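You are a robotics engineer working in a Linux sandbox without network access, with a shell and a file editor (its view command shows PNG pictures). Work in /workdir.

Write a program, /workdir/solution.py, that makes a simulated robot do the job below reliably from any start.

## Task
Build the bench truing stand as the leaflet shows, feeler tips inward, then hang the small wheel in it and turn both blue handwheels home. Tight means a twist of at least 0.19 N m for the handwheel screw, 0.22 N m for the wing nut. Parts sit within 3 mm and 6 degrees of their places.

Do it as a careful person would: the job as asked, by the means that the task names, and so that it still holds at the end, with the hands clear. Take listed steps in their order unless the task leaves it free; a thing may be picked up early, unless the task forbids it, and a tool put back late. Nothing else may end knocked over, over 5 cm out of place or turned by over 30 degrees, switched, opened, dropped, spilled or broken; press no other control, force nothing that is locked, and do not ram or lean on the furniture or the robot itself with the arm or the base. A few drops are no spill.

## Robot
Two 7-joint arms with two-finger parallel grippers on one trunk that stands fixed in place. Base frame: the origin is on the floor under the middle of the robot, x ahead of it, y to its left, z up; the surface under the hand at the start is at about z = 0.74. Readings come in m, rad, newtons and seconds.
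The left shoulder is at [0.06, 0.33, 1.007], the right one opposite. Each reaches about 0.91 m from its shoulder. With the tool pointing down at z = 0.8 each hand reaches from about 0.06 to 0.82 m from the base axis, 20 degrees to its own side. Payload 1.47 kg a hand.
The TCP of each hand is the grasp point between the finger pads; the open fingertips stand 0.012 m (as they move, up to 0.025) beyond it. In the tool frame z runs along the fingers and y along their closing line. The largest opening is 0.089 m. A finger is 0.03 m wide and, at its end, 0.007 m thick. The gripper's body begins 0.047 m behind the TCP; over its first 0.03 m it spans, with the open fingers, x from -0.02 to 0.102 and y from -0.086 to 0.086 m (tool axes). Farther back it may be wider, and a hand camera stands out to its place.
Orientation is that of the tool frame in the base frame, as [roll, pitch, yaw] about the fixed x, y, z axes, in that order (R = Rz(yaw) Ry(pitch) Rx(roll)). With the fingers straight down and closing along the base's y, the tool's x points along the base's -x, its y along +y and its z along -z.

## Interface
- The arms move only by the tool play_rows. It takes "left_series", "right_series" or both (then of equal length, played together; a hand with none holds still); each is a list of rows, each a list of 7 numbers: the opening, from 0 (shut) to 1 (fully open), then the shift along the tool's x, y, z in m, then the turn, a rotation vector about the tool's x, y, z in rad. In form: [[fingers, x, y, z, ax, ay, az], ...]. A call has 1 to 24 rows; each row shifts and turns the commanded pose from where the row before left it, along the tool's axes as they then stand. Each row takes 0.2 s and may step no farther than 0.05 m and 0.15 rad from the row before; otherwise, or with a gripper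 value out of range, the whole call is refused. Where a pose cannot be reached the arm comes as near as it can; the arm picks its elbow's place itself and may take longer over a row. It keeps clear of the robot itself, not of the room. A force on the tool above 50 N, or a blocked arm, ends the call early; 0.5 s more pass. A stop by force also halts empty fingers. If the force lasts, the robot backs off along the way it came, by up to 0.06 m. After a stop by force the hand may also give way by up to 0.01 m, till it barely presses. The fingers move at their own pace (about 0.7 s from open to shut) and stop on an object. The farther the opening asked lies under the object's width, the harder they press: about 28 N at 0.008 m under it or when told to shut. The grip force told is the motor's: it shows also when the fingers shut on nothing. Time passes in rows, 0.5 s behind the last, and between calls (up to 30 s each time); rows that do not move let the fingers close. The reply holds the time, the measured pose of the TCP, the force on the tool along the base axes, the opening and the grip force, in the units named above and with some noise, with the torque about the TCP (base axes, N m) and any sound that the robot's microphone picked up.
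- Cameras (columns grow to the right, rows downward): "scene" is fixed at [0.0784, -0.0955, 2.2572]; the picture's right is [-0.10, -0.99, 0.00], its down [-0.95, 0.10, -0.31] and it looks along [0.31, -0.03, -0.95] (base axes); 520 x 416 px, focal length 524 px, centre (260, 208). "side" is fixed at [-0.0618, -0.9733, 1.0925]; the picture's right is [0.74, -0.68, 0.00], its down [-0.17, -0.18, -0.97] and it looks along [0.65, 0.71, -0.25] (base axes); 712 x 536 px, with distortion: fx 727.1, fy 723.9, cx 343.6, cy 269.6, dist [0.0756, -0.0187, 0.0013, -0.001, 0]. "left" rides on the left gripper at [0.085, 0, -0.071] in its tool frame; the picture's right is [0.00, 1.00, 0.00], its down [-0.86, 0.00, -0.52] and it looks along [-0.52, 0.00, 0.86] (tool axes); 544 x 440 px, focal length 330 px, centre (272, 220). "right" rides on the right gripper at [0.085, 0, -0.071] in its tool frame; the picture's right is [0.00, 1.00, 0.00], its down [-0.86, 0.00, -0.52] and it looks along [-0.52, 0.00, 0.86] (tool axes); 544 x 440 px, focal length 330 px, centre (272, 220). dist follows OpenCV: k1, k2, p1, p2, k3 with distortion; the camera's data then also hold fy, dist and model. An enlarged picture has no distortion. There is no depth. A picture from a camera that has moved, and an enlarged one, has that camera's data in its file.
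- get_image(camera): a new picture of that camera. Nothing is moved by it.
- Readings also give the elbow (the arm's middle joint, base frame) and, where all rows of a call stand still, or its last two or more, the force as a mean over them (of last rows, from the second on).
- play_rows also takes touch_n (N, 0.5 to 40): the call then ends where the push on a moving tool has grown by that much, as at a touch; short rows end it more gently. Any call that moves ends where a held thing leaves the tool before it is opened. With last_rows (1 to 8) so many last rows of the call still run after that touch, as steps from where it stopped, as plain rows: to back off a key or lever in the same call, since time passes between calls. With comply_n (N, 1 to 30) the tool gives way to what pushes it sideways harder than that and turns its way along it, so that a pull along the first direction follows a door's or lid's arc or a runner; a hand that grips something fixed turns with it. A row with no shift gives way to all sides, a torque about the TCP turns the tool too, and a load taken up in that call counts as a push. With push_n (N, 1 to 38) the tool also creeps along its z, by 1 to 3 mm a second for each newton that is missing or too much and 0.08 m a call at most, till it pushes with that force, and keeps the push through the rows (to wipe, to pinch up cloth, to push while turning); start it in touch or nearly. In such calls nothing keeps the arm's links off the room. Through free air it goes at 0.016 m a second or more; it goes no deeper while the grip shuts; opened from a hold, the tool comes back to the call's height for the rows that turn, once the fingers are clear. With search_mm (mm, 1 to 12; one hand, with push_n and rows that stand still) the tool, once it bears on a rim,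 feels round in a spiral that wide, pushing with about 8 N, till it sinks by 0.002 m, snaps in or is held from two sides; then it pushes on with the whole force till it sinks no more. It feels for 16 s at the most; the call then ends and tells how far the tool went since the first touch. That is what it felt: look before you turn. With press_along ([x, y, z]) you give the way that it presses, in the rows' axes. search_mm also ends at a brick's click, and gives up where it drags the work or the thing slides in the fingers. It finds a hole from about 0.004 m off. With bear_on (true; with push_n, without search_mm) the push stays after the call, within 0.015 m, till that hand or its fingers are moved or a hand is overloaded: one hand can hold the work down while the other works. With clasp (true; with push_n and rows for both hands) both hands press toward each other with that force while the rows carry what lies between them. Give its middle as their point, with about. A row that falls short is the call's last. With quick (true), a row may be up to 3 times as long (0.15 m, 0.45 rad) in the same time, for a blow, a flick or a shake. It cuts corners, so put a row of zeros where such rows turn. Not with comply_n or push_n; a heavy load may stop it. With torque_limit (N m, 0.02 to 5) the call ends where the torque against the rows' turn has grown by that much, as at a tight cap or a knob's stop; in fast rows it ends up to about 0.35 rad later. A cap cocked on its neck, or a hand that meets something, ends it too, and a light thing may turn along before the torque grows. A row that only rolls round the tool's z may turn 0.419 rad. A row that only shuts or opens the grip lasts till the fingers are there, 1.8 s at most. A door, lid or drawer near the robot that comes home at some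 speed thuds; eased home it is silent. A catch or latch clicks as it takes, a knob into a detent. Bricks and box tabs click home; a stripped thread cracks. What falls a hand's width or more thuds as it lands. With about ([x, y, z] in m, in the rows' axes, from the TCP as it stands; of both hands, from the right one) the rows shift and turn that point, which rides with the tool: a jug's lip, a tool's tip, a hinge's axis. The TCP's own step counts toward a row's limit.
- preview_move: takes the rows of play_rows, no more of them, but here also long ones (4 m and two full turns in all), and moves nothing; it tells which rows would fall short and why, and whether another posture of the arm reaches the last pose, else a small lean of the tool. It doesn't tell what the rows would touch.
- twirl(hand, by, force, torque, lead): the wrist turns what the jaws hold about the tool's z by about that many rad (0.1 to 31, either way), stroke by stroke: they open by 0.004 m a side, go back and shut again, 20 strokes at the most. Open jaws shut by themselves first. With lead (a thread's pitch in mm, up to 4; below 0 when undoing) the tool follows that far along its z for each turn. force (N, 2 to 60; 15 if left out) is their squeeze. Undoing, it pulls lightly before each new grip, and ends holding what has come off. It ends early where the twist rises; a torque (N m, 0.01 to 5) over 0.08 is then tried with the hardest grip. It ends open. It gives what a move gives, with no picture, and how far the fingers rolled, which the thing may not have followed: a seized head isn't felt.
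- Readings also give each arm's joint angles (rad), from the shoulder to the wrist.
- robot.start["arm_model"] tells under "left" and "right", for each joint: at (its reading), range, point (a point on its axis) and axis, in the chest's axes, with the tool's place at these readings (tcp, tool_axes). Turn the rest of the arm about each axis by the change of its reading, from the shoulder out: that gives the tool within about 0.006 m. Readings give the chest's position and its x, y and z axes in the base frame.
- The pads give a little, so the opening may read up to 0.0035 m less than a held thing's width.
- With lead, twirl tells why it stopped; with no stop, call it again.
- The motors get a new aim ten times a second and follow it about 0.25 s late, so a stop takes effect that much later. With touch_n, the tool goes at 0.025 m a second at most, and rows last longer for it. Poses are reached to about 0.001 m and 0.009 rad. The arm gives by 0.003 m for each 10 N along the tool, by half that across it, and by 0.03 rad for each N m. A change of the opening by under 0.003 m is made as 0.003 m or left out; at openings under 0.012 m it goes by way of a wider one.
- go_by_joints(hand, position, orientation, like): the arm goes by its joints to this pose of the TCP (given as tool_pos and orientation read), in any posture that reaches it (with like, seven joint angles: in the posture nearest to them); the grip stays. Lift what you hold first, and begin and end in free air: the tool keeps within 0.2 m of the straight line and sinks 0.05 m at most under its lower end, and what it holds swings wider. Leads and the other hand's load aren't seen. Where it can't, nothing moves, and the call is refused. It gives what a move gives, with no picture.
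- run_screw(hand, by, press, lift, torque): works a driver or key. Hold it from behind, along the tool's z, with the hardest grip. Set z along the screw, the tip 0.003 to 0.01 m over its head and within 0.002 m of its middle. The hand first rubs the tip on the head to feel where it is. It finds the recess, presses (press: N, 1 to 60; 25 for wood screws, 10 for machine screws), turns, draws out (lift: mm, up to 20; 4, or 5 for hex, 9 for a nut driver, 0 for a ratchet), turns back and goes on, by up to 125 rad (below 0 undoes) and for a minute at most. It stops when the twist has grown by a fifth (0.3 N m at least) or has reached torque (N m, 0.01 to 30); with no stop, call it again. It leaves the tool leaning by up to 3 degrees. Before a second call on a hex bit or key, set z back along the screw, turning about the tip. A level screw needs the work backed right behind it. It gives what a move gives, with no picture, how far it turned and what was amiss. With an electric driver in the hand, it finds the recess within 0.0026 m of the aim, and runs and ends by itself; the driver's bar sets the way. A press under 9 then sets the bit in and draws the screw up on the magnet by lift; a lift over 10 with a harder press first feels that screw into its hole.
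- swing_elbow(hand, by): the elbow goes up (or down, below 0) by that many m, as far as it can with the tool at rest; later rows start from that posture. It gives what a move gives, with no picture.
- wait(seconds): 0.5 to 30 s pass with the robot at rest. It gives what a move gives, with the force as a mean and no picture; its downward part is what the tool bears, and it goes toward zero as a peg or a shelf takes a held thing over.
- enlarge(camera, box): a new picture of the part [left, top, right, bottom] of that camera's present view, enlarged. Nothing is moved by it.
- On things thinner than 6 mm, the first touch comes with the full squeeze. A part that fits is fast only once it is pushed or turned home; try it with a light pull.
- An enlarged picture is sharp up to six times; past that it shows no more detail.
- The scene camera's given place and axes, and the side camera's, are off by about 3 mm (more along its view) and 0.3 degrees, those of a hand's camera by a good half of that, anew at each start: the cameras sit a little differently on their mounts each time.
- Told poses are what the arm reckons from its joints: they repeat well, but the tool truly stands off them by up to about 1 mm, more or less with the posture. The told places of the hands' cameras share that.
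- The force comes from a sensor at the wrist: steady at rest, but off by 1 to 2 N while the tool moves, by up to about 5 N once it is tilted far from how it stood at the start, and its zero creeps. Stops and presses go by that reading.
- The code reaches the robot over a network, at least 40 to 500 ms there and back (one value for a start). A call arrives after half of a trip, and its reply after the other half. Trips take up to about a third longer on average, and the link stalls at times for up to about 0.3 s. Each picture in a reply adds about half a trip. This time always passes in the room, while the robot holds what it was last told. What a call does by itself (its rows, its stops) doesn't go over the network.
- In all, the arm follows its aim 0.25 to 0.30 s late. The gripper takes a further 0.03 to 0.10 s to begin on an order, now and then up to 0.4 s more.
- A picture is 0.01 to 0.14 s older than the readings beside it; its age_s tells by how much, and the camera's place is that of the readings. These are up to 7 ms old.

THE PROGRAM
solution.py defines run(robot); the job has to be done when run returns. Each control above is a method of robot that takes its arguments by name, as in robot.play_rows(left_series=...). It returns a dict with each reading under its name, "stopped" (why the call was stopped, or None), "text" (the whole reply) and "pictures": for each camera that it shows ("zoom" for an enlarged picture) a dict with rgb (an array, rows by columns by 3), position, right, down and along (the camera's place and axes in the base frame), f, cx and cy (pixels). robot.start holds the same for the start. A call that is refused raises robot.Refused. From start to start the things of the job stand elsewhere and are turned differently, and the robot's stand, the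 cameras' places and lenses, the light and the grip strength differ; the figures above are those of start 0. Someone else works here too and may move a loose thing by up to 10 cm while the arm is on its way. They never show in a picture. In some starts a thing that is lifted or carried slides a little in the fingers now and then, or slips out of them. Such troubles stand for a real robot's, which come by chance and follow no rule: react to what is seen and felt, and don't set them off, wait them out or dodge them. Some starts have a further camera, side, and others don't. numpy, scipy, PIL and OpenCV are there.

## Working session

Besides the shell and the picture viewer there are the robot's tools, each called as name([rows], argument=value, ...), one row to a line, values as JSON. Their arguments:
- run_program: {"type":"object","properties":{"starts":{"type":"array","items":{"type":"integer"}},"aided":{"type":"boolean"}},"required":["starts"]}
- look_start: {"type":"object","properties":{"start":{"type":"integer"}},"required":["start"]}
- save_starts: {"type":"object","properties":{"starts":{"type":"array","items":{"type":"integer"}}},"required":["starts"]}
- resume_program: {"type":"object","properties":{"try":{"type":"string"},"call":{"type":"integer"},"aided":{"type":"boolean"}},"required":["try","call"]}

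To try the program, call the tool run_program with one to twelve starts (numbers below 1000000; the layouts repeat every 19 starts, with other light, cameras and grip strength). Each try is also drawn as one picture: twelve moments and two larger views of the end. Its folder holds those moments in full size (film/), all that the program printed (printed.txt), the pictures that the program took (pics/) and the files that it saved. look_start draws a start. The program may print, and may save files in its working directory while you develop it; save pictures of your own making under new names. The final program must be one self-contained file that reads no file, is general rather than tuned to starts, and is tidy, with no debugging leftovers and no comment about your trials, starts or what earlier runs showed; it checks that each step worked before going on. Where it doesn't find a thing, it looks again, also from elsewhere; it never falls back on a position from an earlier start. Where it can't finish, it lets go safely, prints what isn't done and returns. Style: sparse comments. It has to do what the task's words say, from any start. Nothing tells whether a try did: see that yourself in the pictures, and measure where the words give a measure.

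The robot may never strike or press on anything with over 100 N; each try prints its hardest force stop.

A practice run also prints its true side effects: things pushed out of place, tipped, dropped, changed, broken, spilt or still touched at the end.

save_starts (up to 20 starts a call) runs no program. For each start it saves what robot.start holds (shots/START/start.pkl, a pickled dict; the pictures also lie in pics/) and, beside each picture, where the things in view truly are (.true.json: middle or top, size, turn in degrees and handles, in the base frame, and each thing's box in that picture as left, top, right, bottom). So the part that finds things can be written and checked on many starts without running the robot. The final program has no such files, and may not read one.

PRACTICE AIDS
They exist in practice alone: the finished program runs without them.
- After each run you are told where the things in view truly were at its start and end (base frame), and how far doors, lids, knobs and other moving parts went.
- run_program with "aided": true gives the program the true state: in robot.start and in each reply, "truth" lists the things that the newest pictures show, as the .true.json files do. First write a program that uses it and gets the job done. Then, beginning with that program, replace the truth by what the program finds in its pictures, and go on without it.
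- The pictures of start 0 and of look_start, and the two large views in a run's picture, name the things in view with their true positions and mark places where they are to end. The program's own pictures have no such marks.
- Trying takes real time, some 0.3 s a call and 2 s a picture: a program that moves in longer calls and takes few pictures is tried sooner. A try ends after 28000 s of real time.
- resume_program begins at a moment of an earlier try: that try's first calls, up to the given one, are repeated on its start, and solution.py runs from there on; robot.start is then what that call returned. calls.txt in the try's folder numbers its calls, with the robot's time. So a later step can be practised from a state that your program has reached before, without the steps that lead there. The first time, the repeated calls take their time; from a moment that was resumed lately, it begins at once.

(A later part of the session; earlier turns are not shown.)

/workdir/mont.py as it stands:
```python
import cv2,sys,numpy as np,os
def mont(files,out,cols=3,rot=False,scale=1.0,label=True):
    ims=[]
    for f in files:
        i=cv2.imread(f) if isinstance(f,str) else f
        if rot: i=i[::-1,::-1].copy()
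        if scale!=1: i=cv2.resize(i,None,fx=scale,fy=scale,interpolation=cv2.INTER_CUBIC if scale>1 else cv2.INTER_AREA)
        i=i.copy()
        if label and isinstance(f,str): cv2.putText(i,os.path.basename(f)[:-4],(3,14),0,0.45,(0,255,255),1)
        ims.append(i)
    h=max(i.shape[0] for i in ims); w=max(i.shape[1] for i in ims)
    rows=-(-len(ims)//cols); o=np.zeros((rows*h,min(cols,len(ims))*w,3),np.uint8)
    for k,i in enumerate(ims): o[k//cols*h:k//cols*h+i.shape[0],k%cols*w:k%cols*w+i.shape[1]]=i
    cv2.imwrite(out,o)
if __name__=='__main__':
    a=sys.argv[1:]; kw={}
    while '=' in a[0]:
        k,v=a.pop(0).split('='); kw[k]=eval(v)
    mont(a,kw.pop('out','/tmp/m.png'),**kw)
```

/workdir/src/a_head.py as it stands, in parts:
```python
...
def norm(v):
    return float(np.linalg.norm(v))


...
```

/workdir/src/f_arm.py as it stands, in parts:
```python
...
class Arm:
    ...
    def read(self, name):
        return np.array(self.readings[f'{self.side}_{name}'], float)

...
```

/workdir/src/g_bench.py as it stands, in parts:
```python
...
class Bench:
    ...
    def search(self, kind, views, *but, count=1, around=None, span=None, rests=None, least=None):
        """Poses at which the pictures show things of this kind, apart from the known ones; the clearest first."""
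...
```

```bash
cd /workdir; cat dev/t_calls.py; head -5 runs/041_start111/calls.txt | cut -c1-300; cat runs/041_start111/printed.txt | cut -c1-300 | tail; cat dev/rec.py | head -120
```

```text
from lib import *
run,lo,hi=sys.argv[1].replace(':','_start'),int(sys.argv[2]),int(sys.argv[3]); C=pickle.load(open('/workdir/runs/%s/calls.pkl'%run,'rb')); ref=None
for i,c in enumerate(C):
    if not lo<=c['n']<=hi or c['name'] in('enlarge','get_image'): continue
    k=c['k']; h=k.get('hand') or [x for x in k if x.endswith('series')][0][:-7]; rd=c['rd']; T=tool_of(rd,h) if h+'_tool_pos' in rd else None
    if T is None: continue
    cmd=np.eye(4)
    for r in k.get(h+'_series',[]): cmd=cmd@shift(*(1000*np.array(r[1:4])))@turn(np.array(r[4:]))
    if ref is None: ref=prev=T
    act=inv(prev)@T; prev=T
    print(c['n'],'%.0f'%rd['t'],h[0],len(k.get(h+'_series',[])),{a:b for a,b in k.items() if a in('push_n','touch_n','torque_limit')},'cmd',cmd[:3,3].round(1),'%.2f'%rotvec(cmd)[2],'act',act[:3,3].round(1),rotvec(act).round(2),'at',(T-ref)[:3,3].round(1),'F',np.round(rd[h+'_wrist_force']),'g%.1f'%(1000*rd[h+'_finger_gap']),np.round(rd[h+'_joint angles'],2),(c['stopped'] or '')[10:50])
1 3.6 s go_by_joints
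2 3.8 s get_image
3 6.3 s go_by_joints
4 8.6 s go_by_joints
5 8.8 s get_image
import pickle,time,os,sys,traceback,json,glob
np.set_printoptions(precision=2,suppress=True,linewidth=200)
DEV=json.load(open('/workdir/dev/conf.json'))
class Rec:
    def __init__(s,robot):
        s.robot=robot; s.start=robot.start; s.Refused=robot.Refused; s.n=0; s.t=0; s.truth=None; s.rd={k:v for k,v in robot.start.items() if k!='pictures'}; s.shots=[]; s.calls=[]
    def __getattr__(s,name):
        f=getattr(s.robot,name)
        def g(**k):
            s.n+=1; r=f(**k); s.t=r.get('t',s.t)
            s.rd.update({a:b for a,b in r.items() if a!='pictures'})
            s.calls.append(dict(n=s.n,name=name,k=k,stopped=r.get('stopped'),rd={a:b for a,b in r.items() if a.startswith(('left','right')) or a=='t'}))
            if s.n%10==0 or r.get('stopped'): pickle.dump(s.calls,open('calls.pkl','wb'))
            ex={a:b for a,b in r.items() if not a.startswith(('left','right','chest','pictures','text','stopped','truth')) and a!='t' and name not in('preview_move','enlarge','get_image') and 'since the first' not in a and 'stops so far' not in a}
            st=(r.get('stopped') or '').replace('the force on the tool changed by as much as was asked','touch').split('; the commanded')[0]
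            if (st and 'touch' not in st) or ex or name=='twirl' or 'search_mm' in k: note('  reply',name,st[:140],ex or '',[l for l in r['text'].split('\n') if not l.startswith(('left','right','chest','t:','stopped in'))] if name=='twirl' else '')
            if name=='preview_move' and 'fall short' in r['text']: note('  preview',r['text'][:300].replace('\n',' '),np.array(s.rd[list(k)[0][:-7]+'_joint angles']))
            if name in('get_image','enlarge'):
                p=list(r['pictures'].values())[0]
                s.truth=r.get('truth'); s.shots.append(dict(n=s.n,cam=k['camera'],rd={a:b for a,b in s.rd.items() if a!='arm_model'},pic={a:b for a,b in p.items() if a!='rgb'}))
                pickle.dump(s.shots,open('shots.pkl','wb'))
            return r
        return g
REC=JOB=None
NAMES={'base':'stand base','upright':'stand upright','gauge bar':'gauge bar','washer':'stud washer','wing nut':'wing nut','feeler':'rim feeler','handwheel':'handwheel screw','wheel':'small spoked wheel'}
def overlay(view,items,gamma=0.8):
    im=np.ascontiguousarray((255*np.clip(view.image/255,0,1)**gamma).astype(np.uint8)[:,:,::-1])
    for sh,T in items:
        i,o=visible_edges(sh,T,view,[x for x in items if x[1] is not T]+view.blocks)
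        for (u,v),oo in zip(view.project(apply(T,sh.points[i])),o):
            cv2.circle(im,(int((u-.5)*8),int((v-.5)*8)),8,(255,0,255) if oo else (255,255,0),-1,cv2.LINE_AA,3)
    return im
def note(*a,show=None):
    n,t=(REC.n,REC.t) if REC else (0,0)
    line='[%d %.0fs] '%(n,t)+' '.join('%.2f'%x if isinstance(x,(float,np.floating)) else str(x) for x in a).replace('array','')
    if REC is None: print(line); return
    if REC.truth and JOB and a[0] in('aim','set down','mounted','relocate','searched'):
        def err(k,T):
            c=apply(T,k.shape.corners); m=(c.min(0)+c.max(0))/2 if k is not BASE else apply(T,k.shape.middle)
            d=[m-1000*np.array(x['centre']) for x in REC.truth if x['name']==NAMES.get(k.name) and 'centre' in x]
            return min(d,key=norm).round(1) if d else None
        h=[x.held for x in JOB.arms if x.held]
        if a[0] in('aim','set down') and h: line+=' ERR %s'%err(h[0].kind,h[0].pose)
        elif show: k=[k for k in KIT if k.shape is show[1][-1][0]]; line+=' ERR %s'%err(k[0],show[1][-1][1]) if k else ''
        if a[0]=='aim': line+=' B %s'%err(BASE,JOB.bench.base.pose)
    open('log.txt','a').write(line+'\n')
    if show: cv2.imwrite('ov_%04d_%s.png'%(n,str(a[0]).replace(' ','')),overlay(*show))
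KINDS={k.name:k for k in (BASE,LEAFLET,TRAY,UPRIGHT,BAR,WASHER,NUT,FEELER,SCREW,WHEEL,CRADLE,CHOCK)}
def dump_state(job):
    b=job.bench; ix=lambda t:None if t is None else b.things.index(t)
    return dict(n=REC.n,back=b.back,things=[{**t.__dict__,'kind':t.kind.name} for t in b.things],sites=[{k:v for k,v in s.__dict__.items() if k in('done',)}|dict(thing=ix(s.thing)) for s in job.sites],
      arms=[{k:v for k,v in a.__dict__.items() if k not in('robot','readings','chain','held')}|dict(held=ix(a.held)) for a in job.arms],rd={k:v for k,v in job.arms[0].readings.items() if k!='pictures'})
def load_state(robot,st):
    class S: pass
    r=S(); r.start={**st['rd'],'pictures':{a['side']:a['lens'] for a in st['arms']}}
    job=Job(r); b=job.bench; b.back=st.get('back',775)
    for d in st['things']:
        t=Thing(KINDS[d['kind']],d['pose']); t.__dict__.update({k:v for k,v in d.items() if k!='kind'}); b.things.append(t)
    for s,d in zip(job.sites,st['sites']): s.__dict__.update(d); s.thing=None if d['thing'] is None else b.things[d['thing']]; s.done=d.get('done',s.thing is not None)
    for a,d in zip(job.arms,st['arms']): a.__dict__.update(d); a.robot=robot; a.held=None if d['held'] is None else b.things[d['held']]
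    return job
class Enough(BaseException): pass
def checkpoint(job,site):
    k=job.sites.index(site) if isinstance(site,Site) else site
    if REC is None: return
    note('=== site',k); pickle.dump(dump_state(job),open('state_%s_%d.pkl'%(k,REC.n),'wb'))
    if k==DEV.get('until'): raise Enough()
    if k=='trouble' and (job.failures>=DEV.get('cap',5) or REC.n>1300): print('CAPPED'); raise Enough()
def run(robot):
    global REC,JOB
    REC=Rec(robot)
    if DEV.get('state'):
        st=pickle.load(open(glob.glob('/workdir/runs/'+DEV['state'])[0],'rb')); REC.n=DEV.get('call',st['n']); st['rd'].update({k:v for k,v in robot.start.items() if k!='pictures'}); REC.rd.update(st['rd']); job=load_state(REC,st); note('resumed',st['rd']['t'],robot.start.get('t'))
    else: job=Job(REC)
    JOB=job
    for k in DEV.get('skip',[]): job.sites[k].skip=True
    try:
        exec(open('/workdir/dev/'+DEV['script']).read(),globals()|dict(job=job)) if DEV.get('script') else job.work()
        if not DEV.get('script'): job.withdraw()
    except Enough: pass
    except Exception:
        note(traceback.format_exc()); print('FAILED',traceback.format_exc().split('\n')[-2]); job.withdraw()
```

```bash
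cd /workdir/dev; cat > t_tmp.py <<'E'
from lib import *
C=pickle.load(open('/workdir/runs/%s/calls.pkl'%sys.argv[1],'rb'))
for c in C:
    s=c['stopped'] or ''
    F=max(norm(c['rd'].get(h+'_wrist_force',[0])) for h in('left','right'))
    if s and 'as much as was asked' not in s and 'torque' not in s or F>14: print(c['n'],c['name'],'%.0f'%F,s[:170])
E
python3 t_tmp.py 041_start111; cd ..; ./lg 041:111 630 900 260
```

```text
89 play_rows 3 stopped in row 2 (right hand): it sank and bears again, or is held from two sides; the commanded pose is now the measured one
125 play_rows 1 stopped in row 2 (right hand): it sank and bears again, or is held from two sides; the commanded pose is now the measured one
430 play_rows 2 stopped in row 1 (right hand): the force on the tool passed its limit at 50 N (the readings are from after the stop); the commanded pose is now the measured one

632 gripped handwheel 53.70 (-0.2 -0.4 0.2) (0.1 -0.1 0.3); 
635 held 0.79 0.95 (-0.3 -0.2 -0.6) (-0 0.1 -0.1); stand 0.60 (0.8 -1.5 -0.6) -0.42; aim (1 -1.4 -0.8); 
641 in 1.45 (-0.4 1.4 0.4) (-0.1 0.5 -0.1); 
643 spin left 1.34 3.84; back off 20 (-0 0.3 0.9) 3.25; 
648 stand 0.69 (0 2.5 -0.6) -0.31; mounted 0.67 0.28 0.84 (-0.2 -0.4 -0.3) 0.59; 
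656 gripped 54.30 0.42 0.00 (-0.5 0.7 -0.3) (-1.6 0.5 1.5) -0.06 (-0.5 0.4 0.2 2.3 1.3 1.6 1.9); 
677 === site 13; plan handwheel left 10 True; 
683 relocate handwheel 0.16 (0.2 -1.2 0.1) 2.56; searched 0.39 (-2.9 13.6 -20.7); plan handwheel right 15 False; back off 20 (0 0 1) -1.63; 
692 relocate handwheel 0.19 (0.4 0.7 0) 0.05; searched 0.19 (0.4 0.7 0); 
700 seek handwheel (357 -276 778) [(((355 -263 777)), ((1 -0 -0)))]; plan handwheel right 6 True; 
705 relocate handwheel 0.72 (1.1 -0.6 -3.7) 2.12; 
712 gripped handwheel 53.70 (-0.6 -0.3 -0.9) (-0.4 -0.9 1.5); 
715 held 0.58 0.92 (0.4 -0.2 -0.2) (0.4 0.2 0.5); stand 0.43 (3.1 -1.6 -0.4) 0.08; aim (2.9 -1.2 0.3); 
722 in -0.37 (0.2 0.4 -0.2) (2.4 -2.5 0.8); 
724 spin right 1.29 3.84; 
728 stand 0.38 (-1 -0.3 -0.7) -0.08; mounted 0.69 0.57 0.84 (1.1 0.3 -0) 1.29; 
737 gripped 54.80 0.21 0.00 (1.2 1.2 -0.1) (2.9 1.2 -1.6) -0.01 (-0.2 0.5 0.2 2.1 1.5 1.5 -1.9); 
```

```bash
cd /workdir; ./lg 041:100 560 800 260
```

```text
562 reply go_by_joints stopped (right hand): the held thing left the tool; TROUBLE the feeler has left the fingers; === site trouble; 
566 seek feeler (383 -58 864) [(((342 -68 764)), ((-0 1 0)))]; plan feeler right 16 False; 
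569 relocate feeler 0.76 (-0.4 0.3 0.1) 0.21; 
581 gripped feeler 9.90 (0 -0.7 -0.9) (-0.6 0.1 0); 
586 held 1.10 1.04 (0.5 -0.1 0.1) (0 0.1 -0.1); 
590 set down True (17.3 17.3 17.4 17.4) (0.5 -0.5 0.2) (0.7 0.3 0.1); 
593 relocate feeler 0.80 (-1.1 1.1 0.2) 2.60; plan feeler left 4 True; 
600 relocate feeler 0.33 (-1.4 -0.8 -0.1) 3.25; searched 0.33 (-1.4 -0.8 -0.1); 
604 seek feeler (413 -150 794) [(((411 -150 794)), ((-0 0 1)))]; plan feeler left 4 True; 
608 relocate feeler 0.34 (0.4 -1 0) 4.17; searched 0.34 (0.4 -1 0); 
615 seek feeler (411 -150 794) [(((422 -153 794)), ((-0 -0 1)))]; plan feeler right 5 True; 
618 relocate feeler 0.85 (0.1 0.4 -0) 4.03; 
625 blocked (3.5 -5.9 20.4); 
627 plan feeler right 5 True; 
629 relocate feeler 0.85 (-0.9 -0.5 0) 4.28; 
632 blocked (4.5 -6.2 20.5); 
634 plan feeler right 13 False; 
638 relocate feeler 0.79 (-0.9 0.5 0.1) 3.81; 
644 gripped feeler 9.90 (0.8 -0.5 0.2) (0.4 0 -0.5); 
645 tip 1.00 2.50; 
647 plan feeler left 4 True; 
653 relocate feeler 0.33 (-1.3 -1.7 -0.1) 0.13; searched 0.33 (-1.3 -1.7 -0.1); 
660 seek feeler (412 -151 794) [(((424 -144 794)), ((0 -0 1)))]; plan feeler right 13 False; 
664 relocate feeler 0.80 (-1.2 1.4 0.1) 3.88; 
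670 gripped feeler 9.90 (0.2 -0.2 0.3) (0.8 0.1 -0.3); 
671 tip 1.00 1.67; 
673 plan feeler right 5 True; 
677 relocate feeler 0.85 (0.9 -0.4 -0.1) 0.44; 
680 blocked (5.2 -5.2 21.1); 
682 plan feeler right 5 True; 
684 relocate feeler 0.85 (-0.2 0.1 0) 0.86; 
688 blocked (5.8 -5.1 20.5); 
690 TROUBLE the feeler cannot be taken; === site trouble; plan feeler right 13 False; 
693 relocate feeler 0.80 (-1.1 0.1 0.1) 3.97; 
699 gripped feeler 9.90 (-0.3 0.7 0.5) (0.8 0 -0.6); 
700 tip 1.00 1.96; 
702 plan feeler right 13 False; 
705 relocate feeler 0.78 (2.5 -1 -0.2) 3.76; 
714 gripped feeler 9.90 (0.2 -0.2 -0.2) (-0.5 -0.3 0.8); 
715 tip 1.00 1.49; 
717 plan feeler left 4 True; 
724 relocate feeler 0.38 (-3.4 1 0) 0.13; searched 0.38 (-3.4 1 0); 
727 blocked (-5.2 4.2 19.8); 
729 plan feeler right 25 False; 
736 relocate feeler 0.87 (3.3 -0.7 0.1) 5.84; 
745 gripped feeler 9.90 (0.3 -0.3 0.1) (-0.5 0.2 0.3); 
746 tip 1.00 3.46; 
748 plan feeler left 0 False; 
755 relocate feeler 0.79 (-2.5 0.6 -0.1) 0.56; 
761 gripped feeler 9.90 (0.1 0.2 0.3) (-0.2 0.4 -0.3); 
762 tip -1.00 2.06; 
767 held 1.00 0.93 (-0.3 -0.1 0) (0.1 -0.1 -0.1); 
771 set down True (23 22.8 22.6 22.3) (-0.2 -0.1 0.1) (-0.5 0.3 -0.3); 
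774 relocate feeler 0.77 (-0 -0.1 0) 0.37; plan feeler left 4 True; 
776 relocate feeler 0.57 (-0.1 0.1 0) 0.08; 
784 gripped feeler 9.90 (-0.1 0.2 -0.2) (-1 0.2 -0.7); 
785 tip -1.00 2.19; 
787 reply go_by_joints stopped (left hand): the held thing left the tool; TROUBLE the feeler has left the fingers; === site trouble; 
794 seek feeler (353 113 865) [(((381 141 794)), ((0 -0 1)))]; plan feeler left 4 True; 
800 relocate feeler 0.56 (-1.5 0.5 0) 0.62; 
```

```bash
cd /workdir; ./lg 041:111 400 450 260; cd dev; python3 t_calls.py 041:111 420 436 | cut -c1-260; cd ..; ./mm 4 0.75 041_start100/ov_0593* 041_start100/ov_0618* 041_start100/ov_0638* 041_start100/ov_0645* 041_start100/ov_0671* 041_start100/ov_0700* 041_start100/ov_0715* 041_start100/ov_0746* 041_start100/ov_0755* 041_start100/ov_0762* 041_start100/ov_0600* 041_start100/ov_0604*
```

```text
406 === site 8; plan wing nut right 50 False; back off 60 (0 0 1) 3.22; 
414 relocate wing nut 0.67 (-0.4 -0.7 -0) 0.70; 
421 gripped wing nut 34.80 (-0.3 -0.4 -1.9) (1.2 -0.7 1); 
425 held 0.89 0.80 (0.6 -0 0) (0.1 -0.1 0.1); 
429 set down True (0.1 0.1 0.1 0.1) (0.5 0.2 1.2) (-1.4 -0.1 1.3); 
430 row 1 (right hand): the force on the tool passed its limit at 50 N (the readings are from after the stop); 
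432 relocate wing nut 0.71 (-2.5 1.6 0.1) 16.67; plan wing nut left 3 False; 
439 relocate wing nut 0.76 (-0.5 -0.1 0) 0.09; 
448 gripped wing nut 39.70 (0.1 0.8 -1.2) (0.4 -0.3 -0.1); 
420 807 r 3 {} cmd [-0.2  0.  -0.6] 0.00 act [0. 0. 0.] [0. 0. 0.] at [0. 0. 0.] F [ 0. -0.  1.] g34.8 [-0.16  0.77  0.03  1.57  0.46  0.71  1.65] 
421 808 r 1 {} cmd [0. 0. 0.] 0.00 act [ 0.  -0.2 -0.2] [0. 0. 0.] at [ 0.1 -0.2  0.2] F [ 1. -1.  1.] g34.8 [-0.16  0.77  0.03  1.57  0.46  0.71  1.65] 
422 810 r 5 {} cmd [-16.4   0.  -45.1] 0.00 act [-16.2   0.  -44.7] [-0.  0. -0.] at [ 0.  -0.2 47.7] F [1. 0. 0.] g34.8 [-0.15  0.69  0.01  1.57  0.44  0.79  1.69] 
423 813 r 0 {} cmd [0. 0. 0.] 0.00 act [-15.8 198.6 -51.1] [-0.37  0.03 -0.86] at [-169.6  103.2  101. ] F [-0. -1.  1.] g34.8 [-0.02  0.3   0.02  1.95  0.33  1.1   1.04] 
424 814 r 0 {} cmd [0. 0. 0.] 0.00 act [-190.    96.   108.8] [-0.34  0.03 -1.11] at [-339.6  268.3   69.4] F [-2. -0.  1.] g34.8 [0.52 0.14 0.02 2.25 0.22 1.06 0.45] 
426 816 r 2 {} cmd [ 8.   0.  22.3] 0.00 act [ 8.3  0.8 22.7] [ 0. -0.  0.] at [-339.7  267.5   45.2] F [-2. -1.  1.] g34.8 [0.52 0.19 0.03 2.27 0.22 0.99 0.44] 
427 818 r 6 {'touch_n': 3} cmd [ 7.1  0.  19.7] -0.00 act [ 7.5 -0.5 19.5] [0. 0. 0.] at [-339.3  268.    24.3] F [-2. -0.  1.] g34.8 [0.52 0.24 0.03 2.28 0.23 0.93 0.42] 
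428 820 r 7 {'touch_n': 2.5} cmd [2.6 0.  7.1] 0.00 act [1.4 0.1 3.4] [-0.  0.  0.] at [-339.2  267.9   20.6] F [-1. -0.  0.] g34.8 [0.52 0.24 0.03 2.28 0.23 0.92 0.42]  row 6 (right hand): the force on the to
429 821 r 4 {'touch_n': 2.5} cmd [1.2 0.  3.4] 0.00 act [ 0.4 -0.1 -0.1] [0. 0. 0.] at [-338.8  268.    20.6] F [-1. -0.  1.] g34.8 [0.52 0.25 0.03 2.28 0.23 0.92 0.42]  row 3 (right hand): the force on the to
430 822 r 1 {} cmd [0. 0. 0.] 0.00 act [-0.3  0.2  0.5] [ 0. -0.  0.] at [-339.3  267.8   20.2] F [-2. -0.  1.] g43.2 [0.52 0.25 0.03 2.28 0.23 0.92 0.42]  row 1 (right hand): the force on the to
431 824 r 5 {} cmd [ -0.1   0.1 -48. ] 0.00 act [ -0.    0.1 -48.3] [0. 0. 0.] at [-322.7  267.    65.6] F [-2. -0.  1.] g43.5 [0.5  0.18 0.02 2.2  0.21 1.06 0.44] 
433 828 r 0 {} cmd [0. 0. 0.] 0.00 act [  13.2  210.5 -162.8] [0.12 0.18 0.32] at [-264.2   53.6  214. ] F [-1.  0.  1.] g43.5 [-0.03 -0.17  0.01  2.16  0.1   1.31  0.33] 
434 830 r 0 {} cmd [0. 0. 0.] 0.00 act [ -60.5  209.8 -128.6] [0.   0.19 0.4 ] at [-379.5 -131.4  343.1] F [0. 0. 0.] g43.5 [-0.54 -0.53 -0.01  2.12 -0.    1.55  0.23] 
435 832 l 0 {} cmd [0. 0. 0.] 0.00 act [-421.4 -630.8   37.1] [-0.   -0.    0.02] at [-230.1  612.4  307. ] F [0. 0. 0.] g14.0 [ 0.2  -0.18  0.    1.92  0.    1.4  -0.61] 
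436 835 l 0 {} cmd [0. 0. 0.] 0.00 act [167.4 325.9  71.2] [-0.   -0.    1.59] at [-349.3  265.8  236.3] F [ 1.  1. -0.] g14.0 [ 0.92  0.17  0.04  1.73 -0.    1.25 -1.43] 
['ov_0593_relocate.png', 'ov_0618_relocate.png', 'ov_0638_relocate.png', 'ov_0645_tip.png', 'ov_0671_tip.png', 'ov_0700_tip.png', 'ov_0715_tip.png', 'ov_0746_tip.png', 'ov_0755_relocate.png', 'ov_0762_tip.png', 'ov_0600_relocate.png', 'ov_0600_searched.png', 'ov_0604_seek.png']
```

View /tmp/m.png

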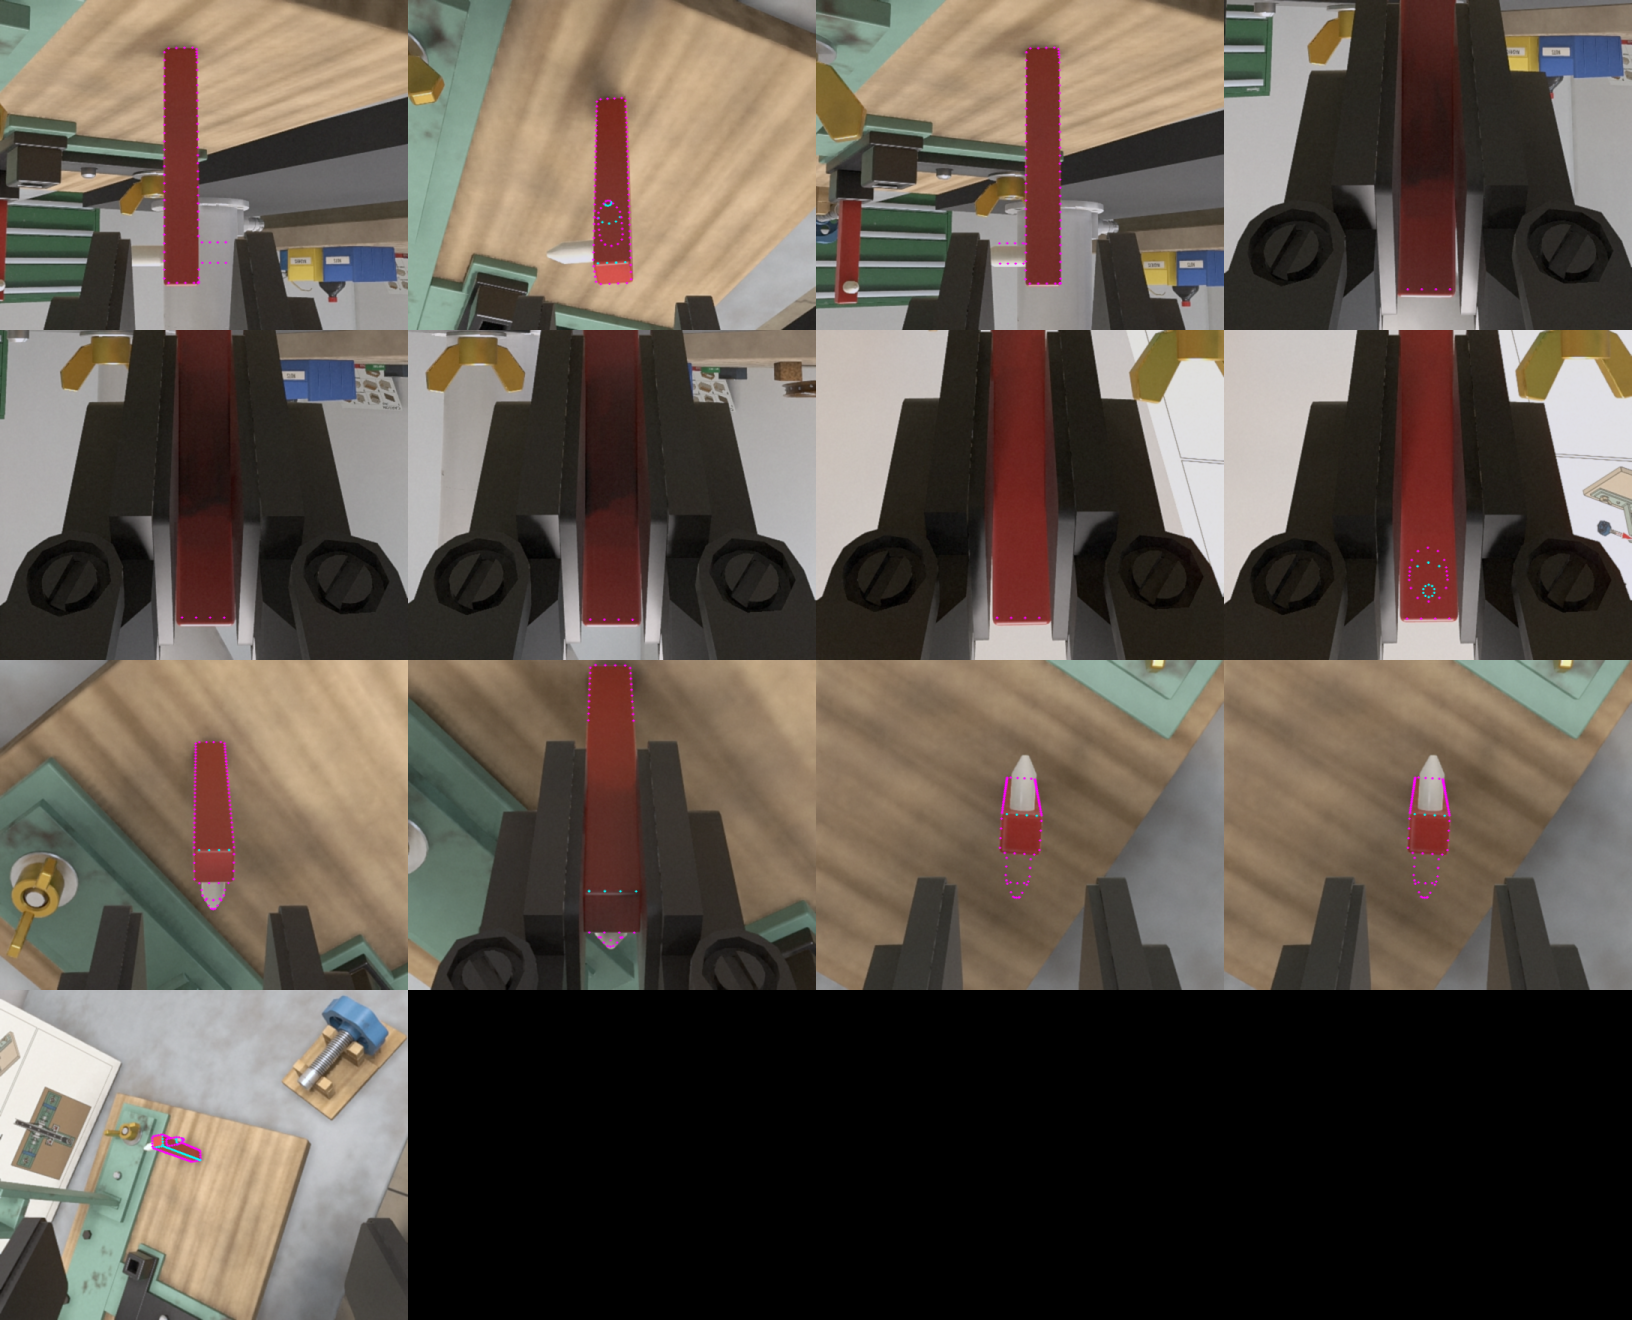

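```bash
cd /workdir; python3 - <<'E'
import glob,re,collections
n=0; L=[]
for f in sorted(glob.glob('runs/0[34]*/log.txt')):
    site=None; lines=open(f).read().split('\n')
    for i,l in enumerate(lines):
        m=re.search(r'=== site (\d+)',l)
        if m: site=int(m.group(1))
        if site in(3,4,5) and re.search(r'\] in ',l):
            v=float(l.split('] in ')[1].split()[0]); L.append(v)
            if v>0.3: print(f[5:-8],[x[:60] for x in lines[i:i+5]])
import numpy as np
print(len(L),np.percentile(L,[0,5,25,50,75,90,95]).round(2))
E
```

```text
031_start42 ['[201 340s] in 0.40 [-0.45 -0.15  0.4 ] [-1.  -0.1  1.7]', '[204 342s] stand 0.51 [ 0.22  0.15 -1.44] 0.15', '[204 342s] mounted 0.71 0.80 [-0.4   0.2   1.45] 0.18 ERR [-', '[204 342s] === site 5', '[204 342s] TROUBLE no hand can bring the washer to its place']
037_start46 ['[177 334s] in 6.43 [0.31 0.47 6.43] [-0.4 -0.1  0.3]', '[178 338s]   reply play_rows stopped in row 2 (right hand): ', '[178 338s] felt -3.37 [-0.19 -0.43 -3.37] [-0.7 -0.2  0.8]', '[181 341s] stand 0.78 [-0.6  -0.35 -1.36] 0.59', '[181 341s] mounted 0.76 0.71 0.00 [1.95 0.64 2.86] 1.16']
037_start47 ['[203 312s] in 5.92 [-0.02  0.16  5.92] [0.3 0.2 0.2]', '[204 315s]   reply play_rows stopped in row 2 (right hand): ', '[204 315s] felt 0.02 [-0.22 -0.34  0.02] [0.2 0.4 0. ]', '[207 317s] stand 0.56 [-0.05 -0.32 -0.6 ] 0.53', '[207 317s] mounted 0.76 0.30 0.00 [1.76 1.1  2.87] 0.94']
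037_start48 ['[125 232s] in 6.81 [0.04 0.7  6.81] [ 0.4 -0.9  0.5]', '[126 235s]   reply play_rows stopped in row 2 (right hand): ', '[126 235s] felt -0.99 [ 0.54 -0.1  -0.99] [-0.4 -0.9  1.9]', '[129 238s] stand 0.48 [-0.05 -0.11 -0.95] 0.24', '[129 238s] mounted 0.69 0.34 0.00 [-0.32  0.5   0.25] 1.03']
037_start48 ['[153 275s] in 0.47 [0.3  0.   0.47] [-0.6 -0.2  2.3]', '[156 278s] stand 0.47 [ 0.12 -0.23 -1.09] 0.04', '[156 278s] mounted 0.74 0.08 0.00 [0.44 0.55 1.75] 0.81', '[156 278s] === site 5', '[156 278s] plan washer right 0 True']
037_start51 ['[147 249s] in 0.38 [-0.41 -0.13  0.38] [-0.2 -0.3  0.3]', '[150 251s] stand 0.44 [-0.49 -0.34 -1.46] -0.44', '[150 251s] mounted 0.74 0.32 0.00 [-0.13  0.39  0.59] 0.57', '[150 251s] === site 5', '[150 251s] plan washer right 1 True']
037_start51 ['[173 284s] in 6.53 [-0.22  0.41  6.53] [-0.1 -0.3  0.1]', '[174 302s]   reply play_rows   ', '[174 302s] felt -2.57 [-1.22 -0.49 -2.57] [9.8 4.5 0.7]', '[177 305s] stand 0.67 [-0.34  0.13 -0.64] -0.27', '[177 305s] mounted 0.76 0.56 0.00 [-0.1  -0.44  0.48] 0.12']
037_start52 ['[175 296s] in 0.61 [0.09 0.48 0.61] [-1.5  2.4  0.5]', '[178 298s] stand 0.58 [ 0.15 -0.24 -0.57] -0.06', '[178 298s] mounted 0.76 0.31 0.00 [-0.09  1.4   2.48] 0.98', '[178 298s] === site 6', '[178 298s] plan wing nut right 49 False']
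037_start57 ['[144 268s] in 6.33 [0.14 0.07 6.33] [-0.9 -0.1 -0.3]', '[145 274s]   reply play_rows stopped in row 2 (right hand): ', '[145 274s] felt -2.37 [-1.36 -0.43 -2.37] [-0.3 -0.6  0. ]', '[148 277s] stand 0.51 [0.15 0.09 0.64] 0.23', '[148 277s] mounted 0.65 0.86 0.00 [-0.97 -0.34 -0.73] 0.79']
038_start58 ['[163 298s] in 7.29 [ 0.72 -0.19  7.29] [ 0.2 -0.2  0.1]', '[164 301s]   reply play_rows stopped in row 2 (right hand): ', '[164 301s] felt -2.21 [ 0.12 -0.29 -2.21] [0.  0.  0.1]', '[167 304s] stand 0.47 [-0.61 -0.85 -1.35] -0.03', '[167 304s] mounted 0.74 0.09 0.00 [0.41 0.57 0.99] 0.93']
038_start59 ['[122 215s] in 6.69 [0.31 0.35 6.69] [ 0.  -0.3  0.3]', '[123 218s]   reply play_rows stopped in row 2 (left hand): i', '[123 218s] felt -1.41 [ 0.11  0.45 -1.41] [ 0.1 -0.3  0.7]', '[126 221s] stand 0.48 [ 0.21 -0.04 -0.62] 0.03', '[126 221s] mounted 0.76 0.36 0.00 [ 0.11 -0.45 -1.16] 0.06']
038_start60 ['[116 230s] in 6.11 [-0.18  0.36  6.11] [-0.6  0.4  0.5]', '[117 234s]   reply play_rows stopped in row 2 (right hand): ', '[117 234s] felt -2.29 [-0.78  0.36 -2.29] [-1.4  0.2  0.4]', '[120 237s] stand 0.45 [-0.02  0.16  0.51] 0.04', '[120 237s] mounted 0.71 0.34 0.00 [ 0.81 -1.07  2.25] 1.04']
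038_start60 ['[149 281s] in 6.82 [ 0.2  -0.44  6.82] [-0.3 -0.8  0.4]', '[150 300s]   reply play_rows   ', '[151 301s] felt -3.18 [-0.2  -1.14 -3.18] [-0.5 -0.1  0.4]', '[154 304s] stand 0.47 [0.07 0.19 0.54] 0.15', '[154 304s] mounted 0.74 0.56 0.00 [-0.5  -0.18  0.53] 0.09']
038_start60 ['[173 336s] in 6.33 [-0.01 -0.21  6.33] [-0.2 -0.2  0.2]', '[174 340s]   reply play_rows stopped in row 2 (right hand): ', '[174 340s] felt -3.37 [-0.71 -0.71 -3.37] [-1.8 -1.9  5.9]', '[177 343s] stand 0.58 [0.12 0.04 0.56] 0.35', '[177 343s] mounted 0.76 0.49 0.00 [1.42 1.07 2.04] 0.47']
038_start61 ['[126 227s] in 5.98 [0.41 0.66 5.98] [-0.2  0.1  0.6]', '[127 231s]   reply play_rows stopped in row 2 (left hand): i', '[127 231s] felt -1.62 [-0.09  0.86 -1.62] [ 0.1 -0.2  0.9]', '[130 234s] stand 0.46 [0.28 0.26 0.41] -0.05', '[130 234s] mounted 0.75 0.20 0.00 [ 0.01 -0.25  0.63] 0.10']
038_start69 ['[151 245s] in 7.46 [0.43 0.12 7.46] [ 0.2 -0.2  0.3]', '[152 248s]   reply play_rows stopped in row 2 (right hand): ', '[152 248s] felt 0.16 [-0.17 -0.68  0.16] [0.4 0.  0.6]', '[155 251s] stand 0.48 [ 0.18 -0.05 -0.96] -0.04', '[155 251s] mounted 0.73 0.14 0.00 [0.27 0.08 0.65] 0.35']
038_start75 ['[143 292s] in 6.95 [ 0.52 -0.44  6.95] [-0.1 -0.6  0.5]', '[144 295s]   reply play_rows stopped in row 2 (right hand): ', '[144 295s] felt -1.65 [-0.18 -0.24 -1.65] [-0.2 -0.6  0.6]', '[147 299s] stand 0.43 [-0.3  -0.13 -0.6 ] 0.08', '[147 299s] mounted 0.72 0.51 0.00 [0.1  0.8  1.44] 0.72']
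039_start77 ['[122 246s] in 0.47 [-0.13  0.03  0.47] [0.2 0.  0.7]', '[125 250s] stand 0.40 [-0.06 -0.27 -0.93] -0.08', '[125 250s] mounted 0.67 0.08 0.00 [-0.04  1.12  1.46] 1.83', '[125 250s] === site 4', '[125 250s] plan washer right 1 True']
039_start77 ['[171 333s] in 5.93 [0.34 0.65 5.93] [ 0.3  0.2 -0.6]', '[172 337s]   reply play_rows stopped in row 2 (right hand): ', '[172 337s] felt -2.57 [ 0.44  0.05 -2.57] [ 0.4  0.2 -0.5]', '[175 340s] stand 0.74 [-0.44 -0.58 -1.36] 0.32', '[175 340s] mounted 0.76 1.02 0.00 [1.39 1.12 1.38] 0.43']
039_start79 ['[149 222s] in 7.28 [0.25 0.24 7.28] [-0.2  0.   0.3]', '[150 227s]   reply play_rows stopped in row 2 (right hand): ', '[150 227s] felt -3.02 [ 0.45 -0.76 -3.02] [-0.3 -0.2  0.8]', '[153 230s] stand 0.45 [ 0.19  0.12 -0.06] 0.01', '[153 230s] mounted 0.75 0.32 0.00 [-0.62  0.73  1.99] 1.27']
039_start79 ['[176 259s] in 6.93 [ 0.06 -0.2   6.93] [ 0.  -0.3  0.2]', '[177 263s]   reply play_rows stopped in row 2 (right hand): ', '[177 263s] felt -3.27 [-0.64 -0.3  -3.27] [-0.6 -0.1  1.1]', '[180 266s] stand 0.72 [ 0.34 -0.1   0.  ] 0.11', '[180 266s] mounted 0.76 0.36 0.00 [0.44 1.39 2.37] 0.97']
039_start80 ['[125 216s] in 0.63 [0.12 0.34 0.63] [ 0.4 -0.2  0. ]', '[128 220s] stand 0.51 [-0.04  0.69 -0.42] -0.31', '[128 220s] mounted 0.72 0.28 0.00 [-0.03 -0.18 -1.23] 0.26', '[128 220s] === site 4', '[128 220s] plan washer left 4 True']
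039_start81 ['[173 341s] in 6.96 [0.11 0.17 6.96] [-0.2  0.1  0.6]', '[174 347s]   reply play_rows stopped in row 2 (right hand): ', '[174 347s] felt -2.64 [ 1.41 -2.03 -2.64] [-0.3 -0.3  1. ]', '[177 350s] stand 0.44 [-0.27  0.09 -0.12] 0.26', '[177 350s] mounted 0.71 0.22 0.00 [-0.3   0.33  1.12] 0.89']
039_start81 ['[199 390s] in 3.20 [0.31 0.33 3.2 ] [-0.1  0.2  0.3]', '[202 397s] wiggled 2.10 [0.11 0.33 2.1 ] [ 0.  -0.1  1.1]', '[205 400s] stand 0.55 [ 0.17  0.11 -0.86] -0.21', '[205 400s] mounted 0.74 0.22 0.00 [ 4.79 -1.11 10.28] 1.27', '[205 400s] === site 6']
039_start83 ['[164 260s] in 5.75 [ 0.36 -0.24  5.75] [-0.1 -0.3  0.1]', '[165 264s]   reply play_rows stopped in row 2 (right hand): ', '[165 264s] felt -3.55 [ 0.06 -0.84 -3.55] [-0.2 -0.9  1.1]', '[168 266s] stand 0.79 [0.26 0.27 0.26] 0.01', '[168 266s] mounted 0.76 0.29 0.00 [-0.52  1.39  2.01] 1.06']
039_start89 ['[232 364s] in 5.28 [-0.52  0.27  5.28] [-0.6 -0.2  0.9]', '[233 382s]   reply play_rows   ', '[234 382s] felt -2.72 [-1.42  0.67 -2.72] [2.1 1.4 0.5]', '[237 385s] stand 0.73 [ 0.37  0.12 -0.44] -0.15', '[237 385s] mounted 0.76 0.66 0.00 [ 0.7  -1.8   2.68] 1.13']
039_start91 ['[124 224s] in 6.62 [-0.3   0.57  6.62] [ 0.2 -0.4  0.3]', '[125 242s]   reply play_rows   ', '[126 243s] felt -1.28 [-2.    0.77 -1.28] [-0.1 -1.1  5.8]', '[129 246s] stand 0.52 [ 0.06  0.2  -0.87] 0.07', '[129 246s] mounted 0.76 0.45 0.00 [-0.3  -0.04 -1.18] 0.24']
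039_start91 ['[152 283s] in 6.92 [-0.27 -0.13  6.92] [-0.4 -0.6  1.3]', '[153 286s]   reply play_rows stopped in row 2 (right hand): ', '[153 286s] felt -0.28 [-0.37 -0.13 -0.28] [0.5 0.  0.5]', '[156 289s] stand 0.51 [ 0.38 -0.   -0.68] -0.07', '[156 289s] mounted 0.74 0.68 0.00 [-0.52  0.16  0.64] 0.45']
039_start91 ['[178 326s] in 6.31 [-0.69  0.21  6.31] [ 0.2 -0.3  0.3]', '[179 330s]   reply play_rows stopped in row 2 (right hand): ', '[179 330s] felt -2.49 [-1.39  0.21 -2.49] [ 0.1 -0.3  0.6]', '[182 334s] stand 0.66 [-0.56 -0.25 -0.19] 0.76', '[182 334s] mounted 0.76 0.90 0.00 [1.97 0.1  1.54] 1.37']
039_start93 ['[178 280s] in 7.07 [ 0.54 -0.06  7.07] [ 0.1 -0.2  0.4]', '[179 283s]   reply play_rows stopped in row 2 (right hand): ', '[179 283s] felt -1.83 [ 0.04 -0.16 -1.83] [ 0.1 -0.1  0.4]', '[182 287s] stand 0.67 [ 0.49  0.06 -0.57] 0.07', '[182 287s] mounted 0.76 1.00 0.00 [-0.7   0.03  0.8 ] 0.12']
041_start102 ['[176 308s] in 6.41 [-0.05 -0.24  6.41] [-0.2  0.  -0.1]', '[177 312s]   reply play_rows stopped in row 2 (right hand): ', '[177 312s] felt -3.09 [-0.25 -0.24 -3.09] [-0.3  0.   0.4]', '[180 314s] stand 0.44 [-0.03 -0.15 -0.48] -0.02', '[180 314s] mounted 0.75 0.93 0.00 [0.53 1.25 1.89] 1.27']
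041_start102 ['[202 348s] in 6.29 [-0.22 -0.    6.29] [-0.4  0.   0.3]', '[203 367s]   reply play_rows   ', '[204 368s] felt -2.81 [-1.12 -1.1  -2.81] [1.7 1.8 0.1]', '[207 370s] stand 0.77 [ 0.13  0.03 -0.13] -0.08', '[207 370s] mounted 0.76 1.24 0.00 [0.64 1.22 2.79] 1.35']
041_start104 ['[126 227s] in 6.57 [0.17 0.23 6.57] [-0.2  0.1  0. ]', '[127 230s]   reply play_rows stopped in row 2 (left hand): i', '[127 230s] felt -1.33 [-0.13  0.23 -1.33] [0.  0.3 0.7]', '[130 233s] stand 0.49 [ 0.01 -0.15 -0.48] -0.09', '[130 233s] mounted 0.75 0.34 0.00 [-0.06 -0.3  -0.74] 0.18']
041_start104 ['[155 271s] in 5.73 [-0.16 -0.72  5.73] [ 0.   0.1 -0.1]', '[156 278s]   reply play_rows stopped in row 2 (right hand): ', '[156 278s] felt -0.37 [-1.26 -1.72 -0.37] [0.2 0.  0.8]', '[159 281s] stand 0.51 [-0.01  0.27  0.59] -0.03', '[159 281s] mounted 0.74 1.08 0.00 [0.21 0.31 2.67] 1.31']
041_start106 ['[122 224s] in 6.41 [ 0.13 -0.01  6.41] [-0.3  0.3  0. ]', '[123 227s]   reply play_rows stopped in row 2 (right hand): ', '[123 227s] felt -1.69 [-0.27 -0.21 -1.69] [-0.7  0.4  1.6]', '[126 230s] stand 0.51 [0.1  0.18 0.12] -0.08', '[126 230s] mounted 0.69 1.09 0.00 [ 0.79 -0.22  2.59] 0.83']
041_start106 ['[176 305s] in 5.65 [ 0.25 -0.04  5.65] [0.6 0.4 0.7]', '[177 308s]   reply play_rows stopped in row 2 (right hand): ', '[177 308s] felt -3.15 [-0.25 -0.44 -3.15] [0.4 0.5 0.5]', '[180 312s] stand 0.68 [-0.06  0.15  0.5 ] -0.27', '[180 312s] mounted 0.76 0.86 0.00 [-0.03  1.44  1.59] 0.69']
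041_start107 ['[154 295s] in 7.14 [ 0.07 -0.25  7.14] [-0.4 -0.3 -0.1]', '[155 298s]   reply play_rows stopped in row 2 (right hand): ', '[155 298s] felt -0.46 [ 0.17 -0.45 -0.46] [-0.4 -0.1  0.7]', '[158 301s] stand 0.54 [ 0.12 -0.02 -0.81] -0.04', '[158 301s] mounted 0.75 0.38 0.00 [ 0.49 -0.04  0.76] 0.44']
041_start108 ['[132 249s] in 5.00 [0.04 0.49 5.  ] [0.5 0.1 0.4]', '[135 256s] wiggled 3.60 [0.14 0.49 3.6 ] [ 0.5 -0.5  0.2]', '[138 259s] stand 0.37 [ 0.23  0.18 -0.3 ] -0.14', '[138 259s] mounted 0.74 2.53 0.00 [0.07 0.12 6.32] 1.81', '[146 273s] tamped [ 0.21 -0.46 13.51] [0.2 0.1 0.8]']
041_start109 ['[130 246s] in 6.37 [-0.04  0.01  6.37] [-0.2 -0.2  0.3]', '[131 249s]   reply play_rows stopped in row 2 (right hand): ', '[131 249s] felt -1.63 [ 0.16 -1.19 -1.63] [-0.6 -0.1  0.4]', '[134 252s] stand 0.41 [ 0.06 -0.14 -0.02] 0.02', '[134 252s] mounted 0.73 0.56 0.00 [0.86 0.44 0.66] 0.87']
041_start111 ['[124 232s] in 7.60 [0.33 0.6  7.6 ] [ 1.4  0.9 -0.9]', '[125 236s]   reply play_rows stopped in row 2 (right hand): ', '[125 236s] felt -1.20 [-0.17  0.2  -1.2 ] [0.9 1.1 0.1]', '[128 238s] stand 0.57 [-0.   -0.13 -0.54] -0.16', '[128 238s] mounted 0.70 0.85 0.00 [0.84 0.37 1.9 ] 1.00']
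041_start95 ['[136 228s] in 6.73 [0.34 0.46 6.73] [-0.3 -0.1  0.7]', '[137 246s]   reply play_rows   ', '[138 247s] felt -1.07 [-0.86 -0.64 -1.07] [0.9 0.7 6.7]', '[141 250s] stand 0.47 [ 0.1  -0.05 -0.33] -0.06', '[141 250s] mounted 0.73 1.13 0.00 [ 0.34 -1.05  2.6 ] 1.59']
041_start97 ['[126 232s] in 7.16 [0.21 0.08 7.16] [0.4 0.9 1.4]', '[127 240s]   reply play_rows stopped in row 2 (left hand): i', '[127 240s] felt -1.74 [-1.59  0.48 -1.74] [0.8 1.1 2. ]', '[130 243s] stand 0.46 [-0.21  0.26 -0.66] -0.05', '[130 243s] mounted 0.76 0.47 0.00 [-0.39  0.05 -1.09] 0.16']
041_start97 ['[156 282s] in 6.80 [-0.15 -0.56  6.8 ] [-0.1  0.1 -0.4]', '[157 285s]   reply play_rows stopped in row 2 (right hand): ', '[157 285s] felt -1.90 [-0.75 -0.56 -1.9 ] [-0.2  0.2  0.2]', '[160 288s] stand 0.49 [ 0.52 -0.   -0.55] -0.02', '[160 288s] mounted 0.74 0.70 0.00 [-0.28  0.54  1.42] 0.69']
147 [-2.86 -2.13 -1.52 -0.92  1.92  6.71  6.96]
```

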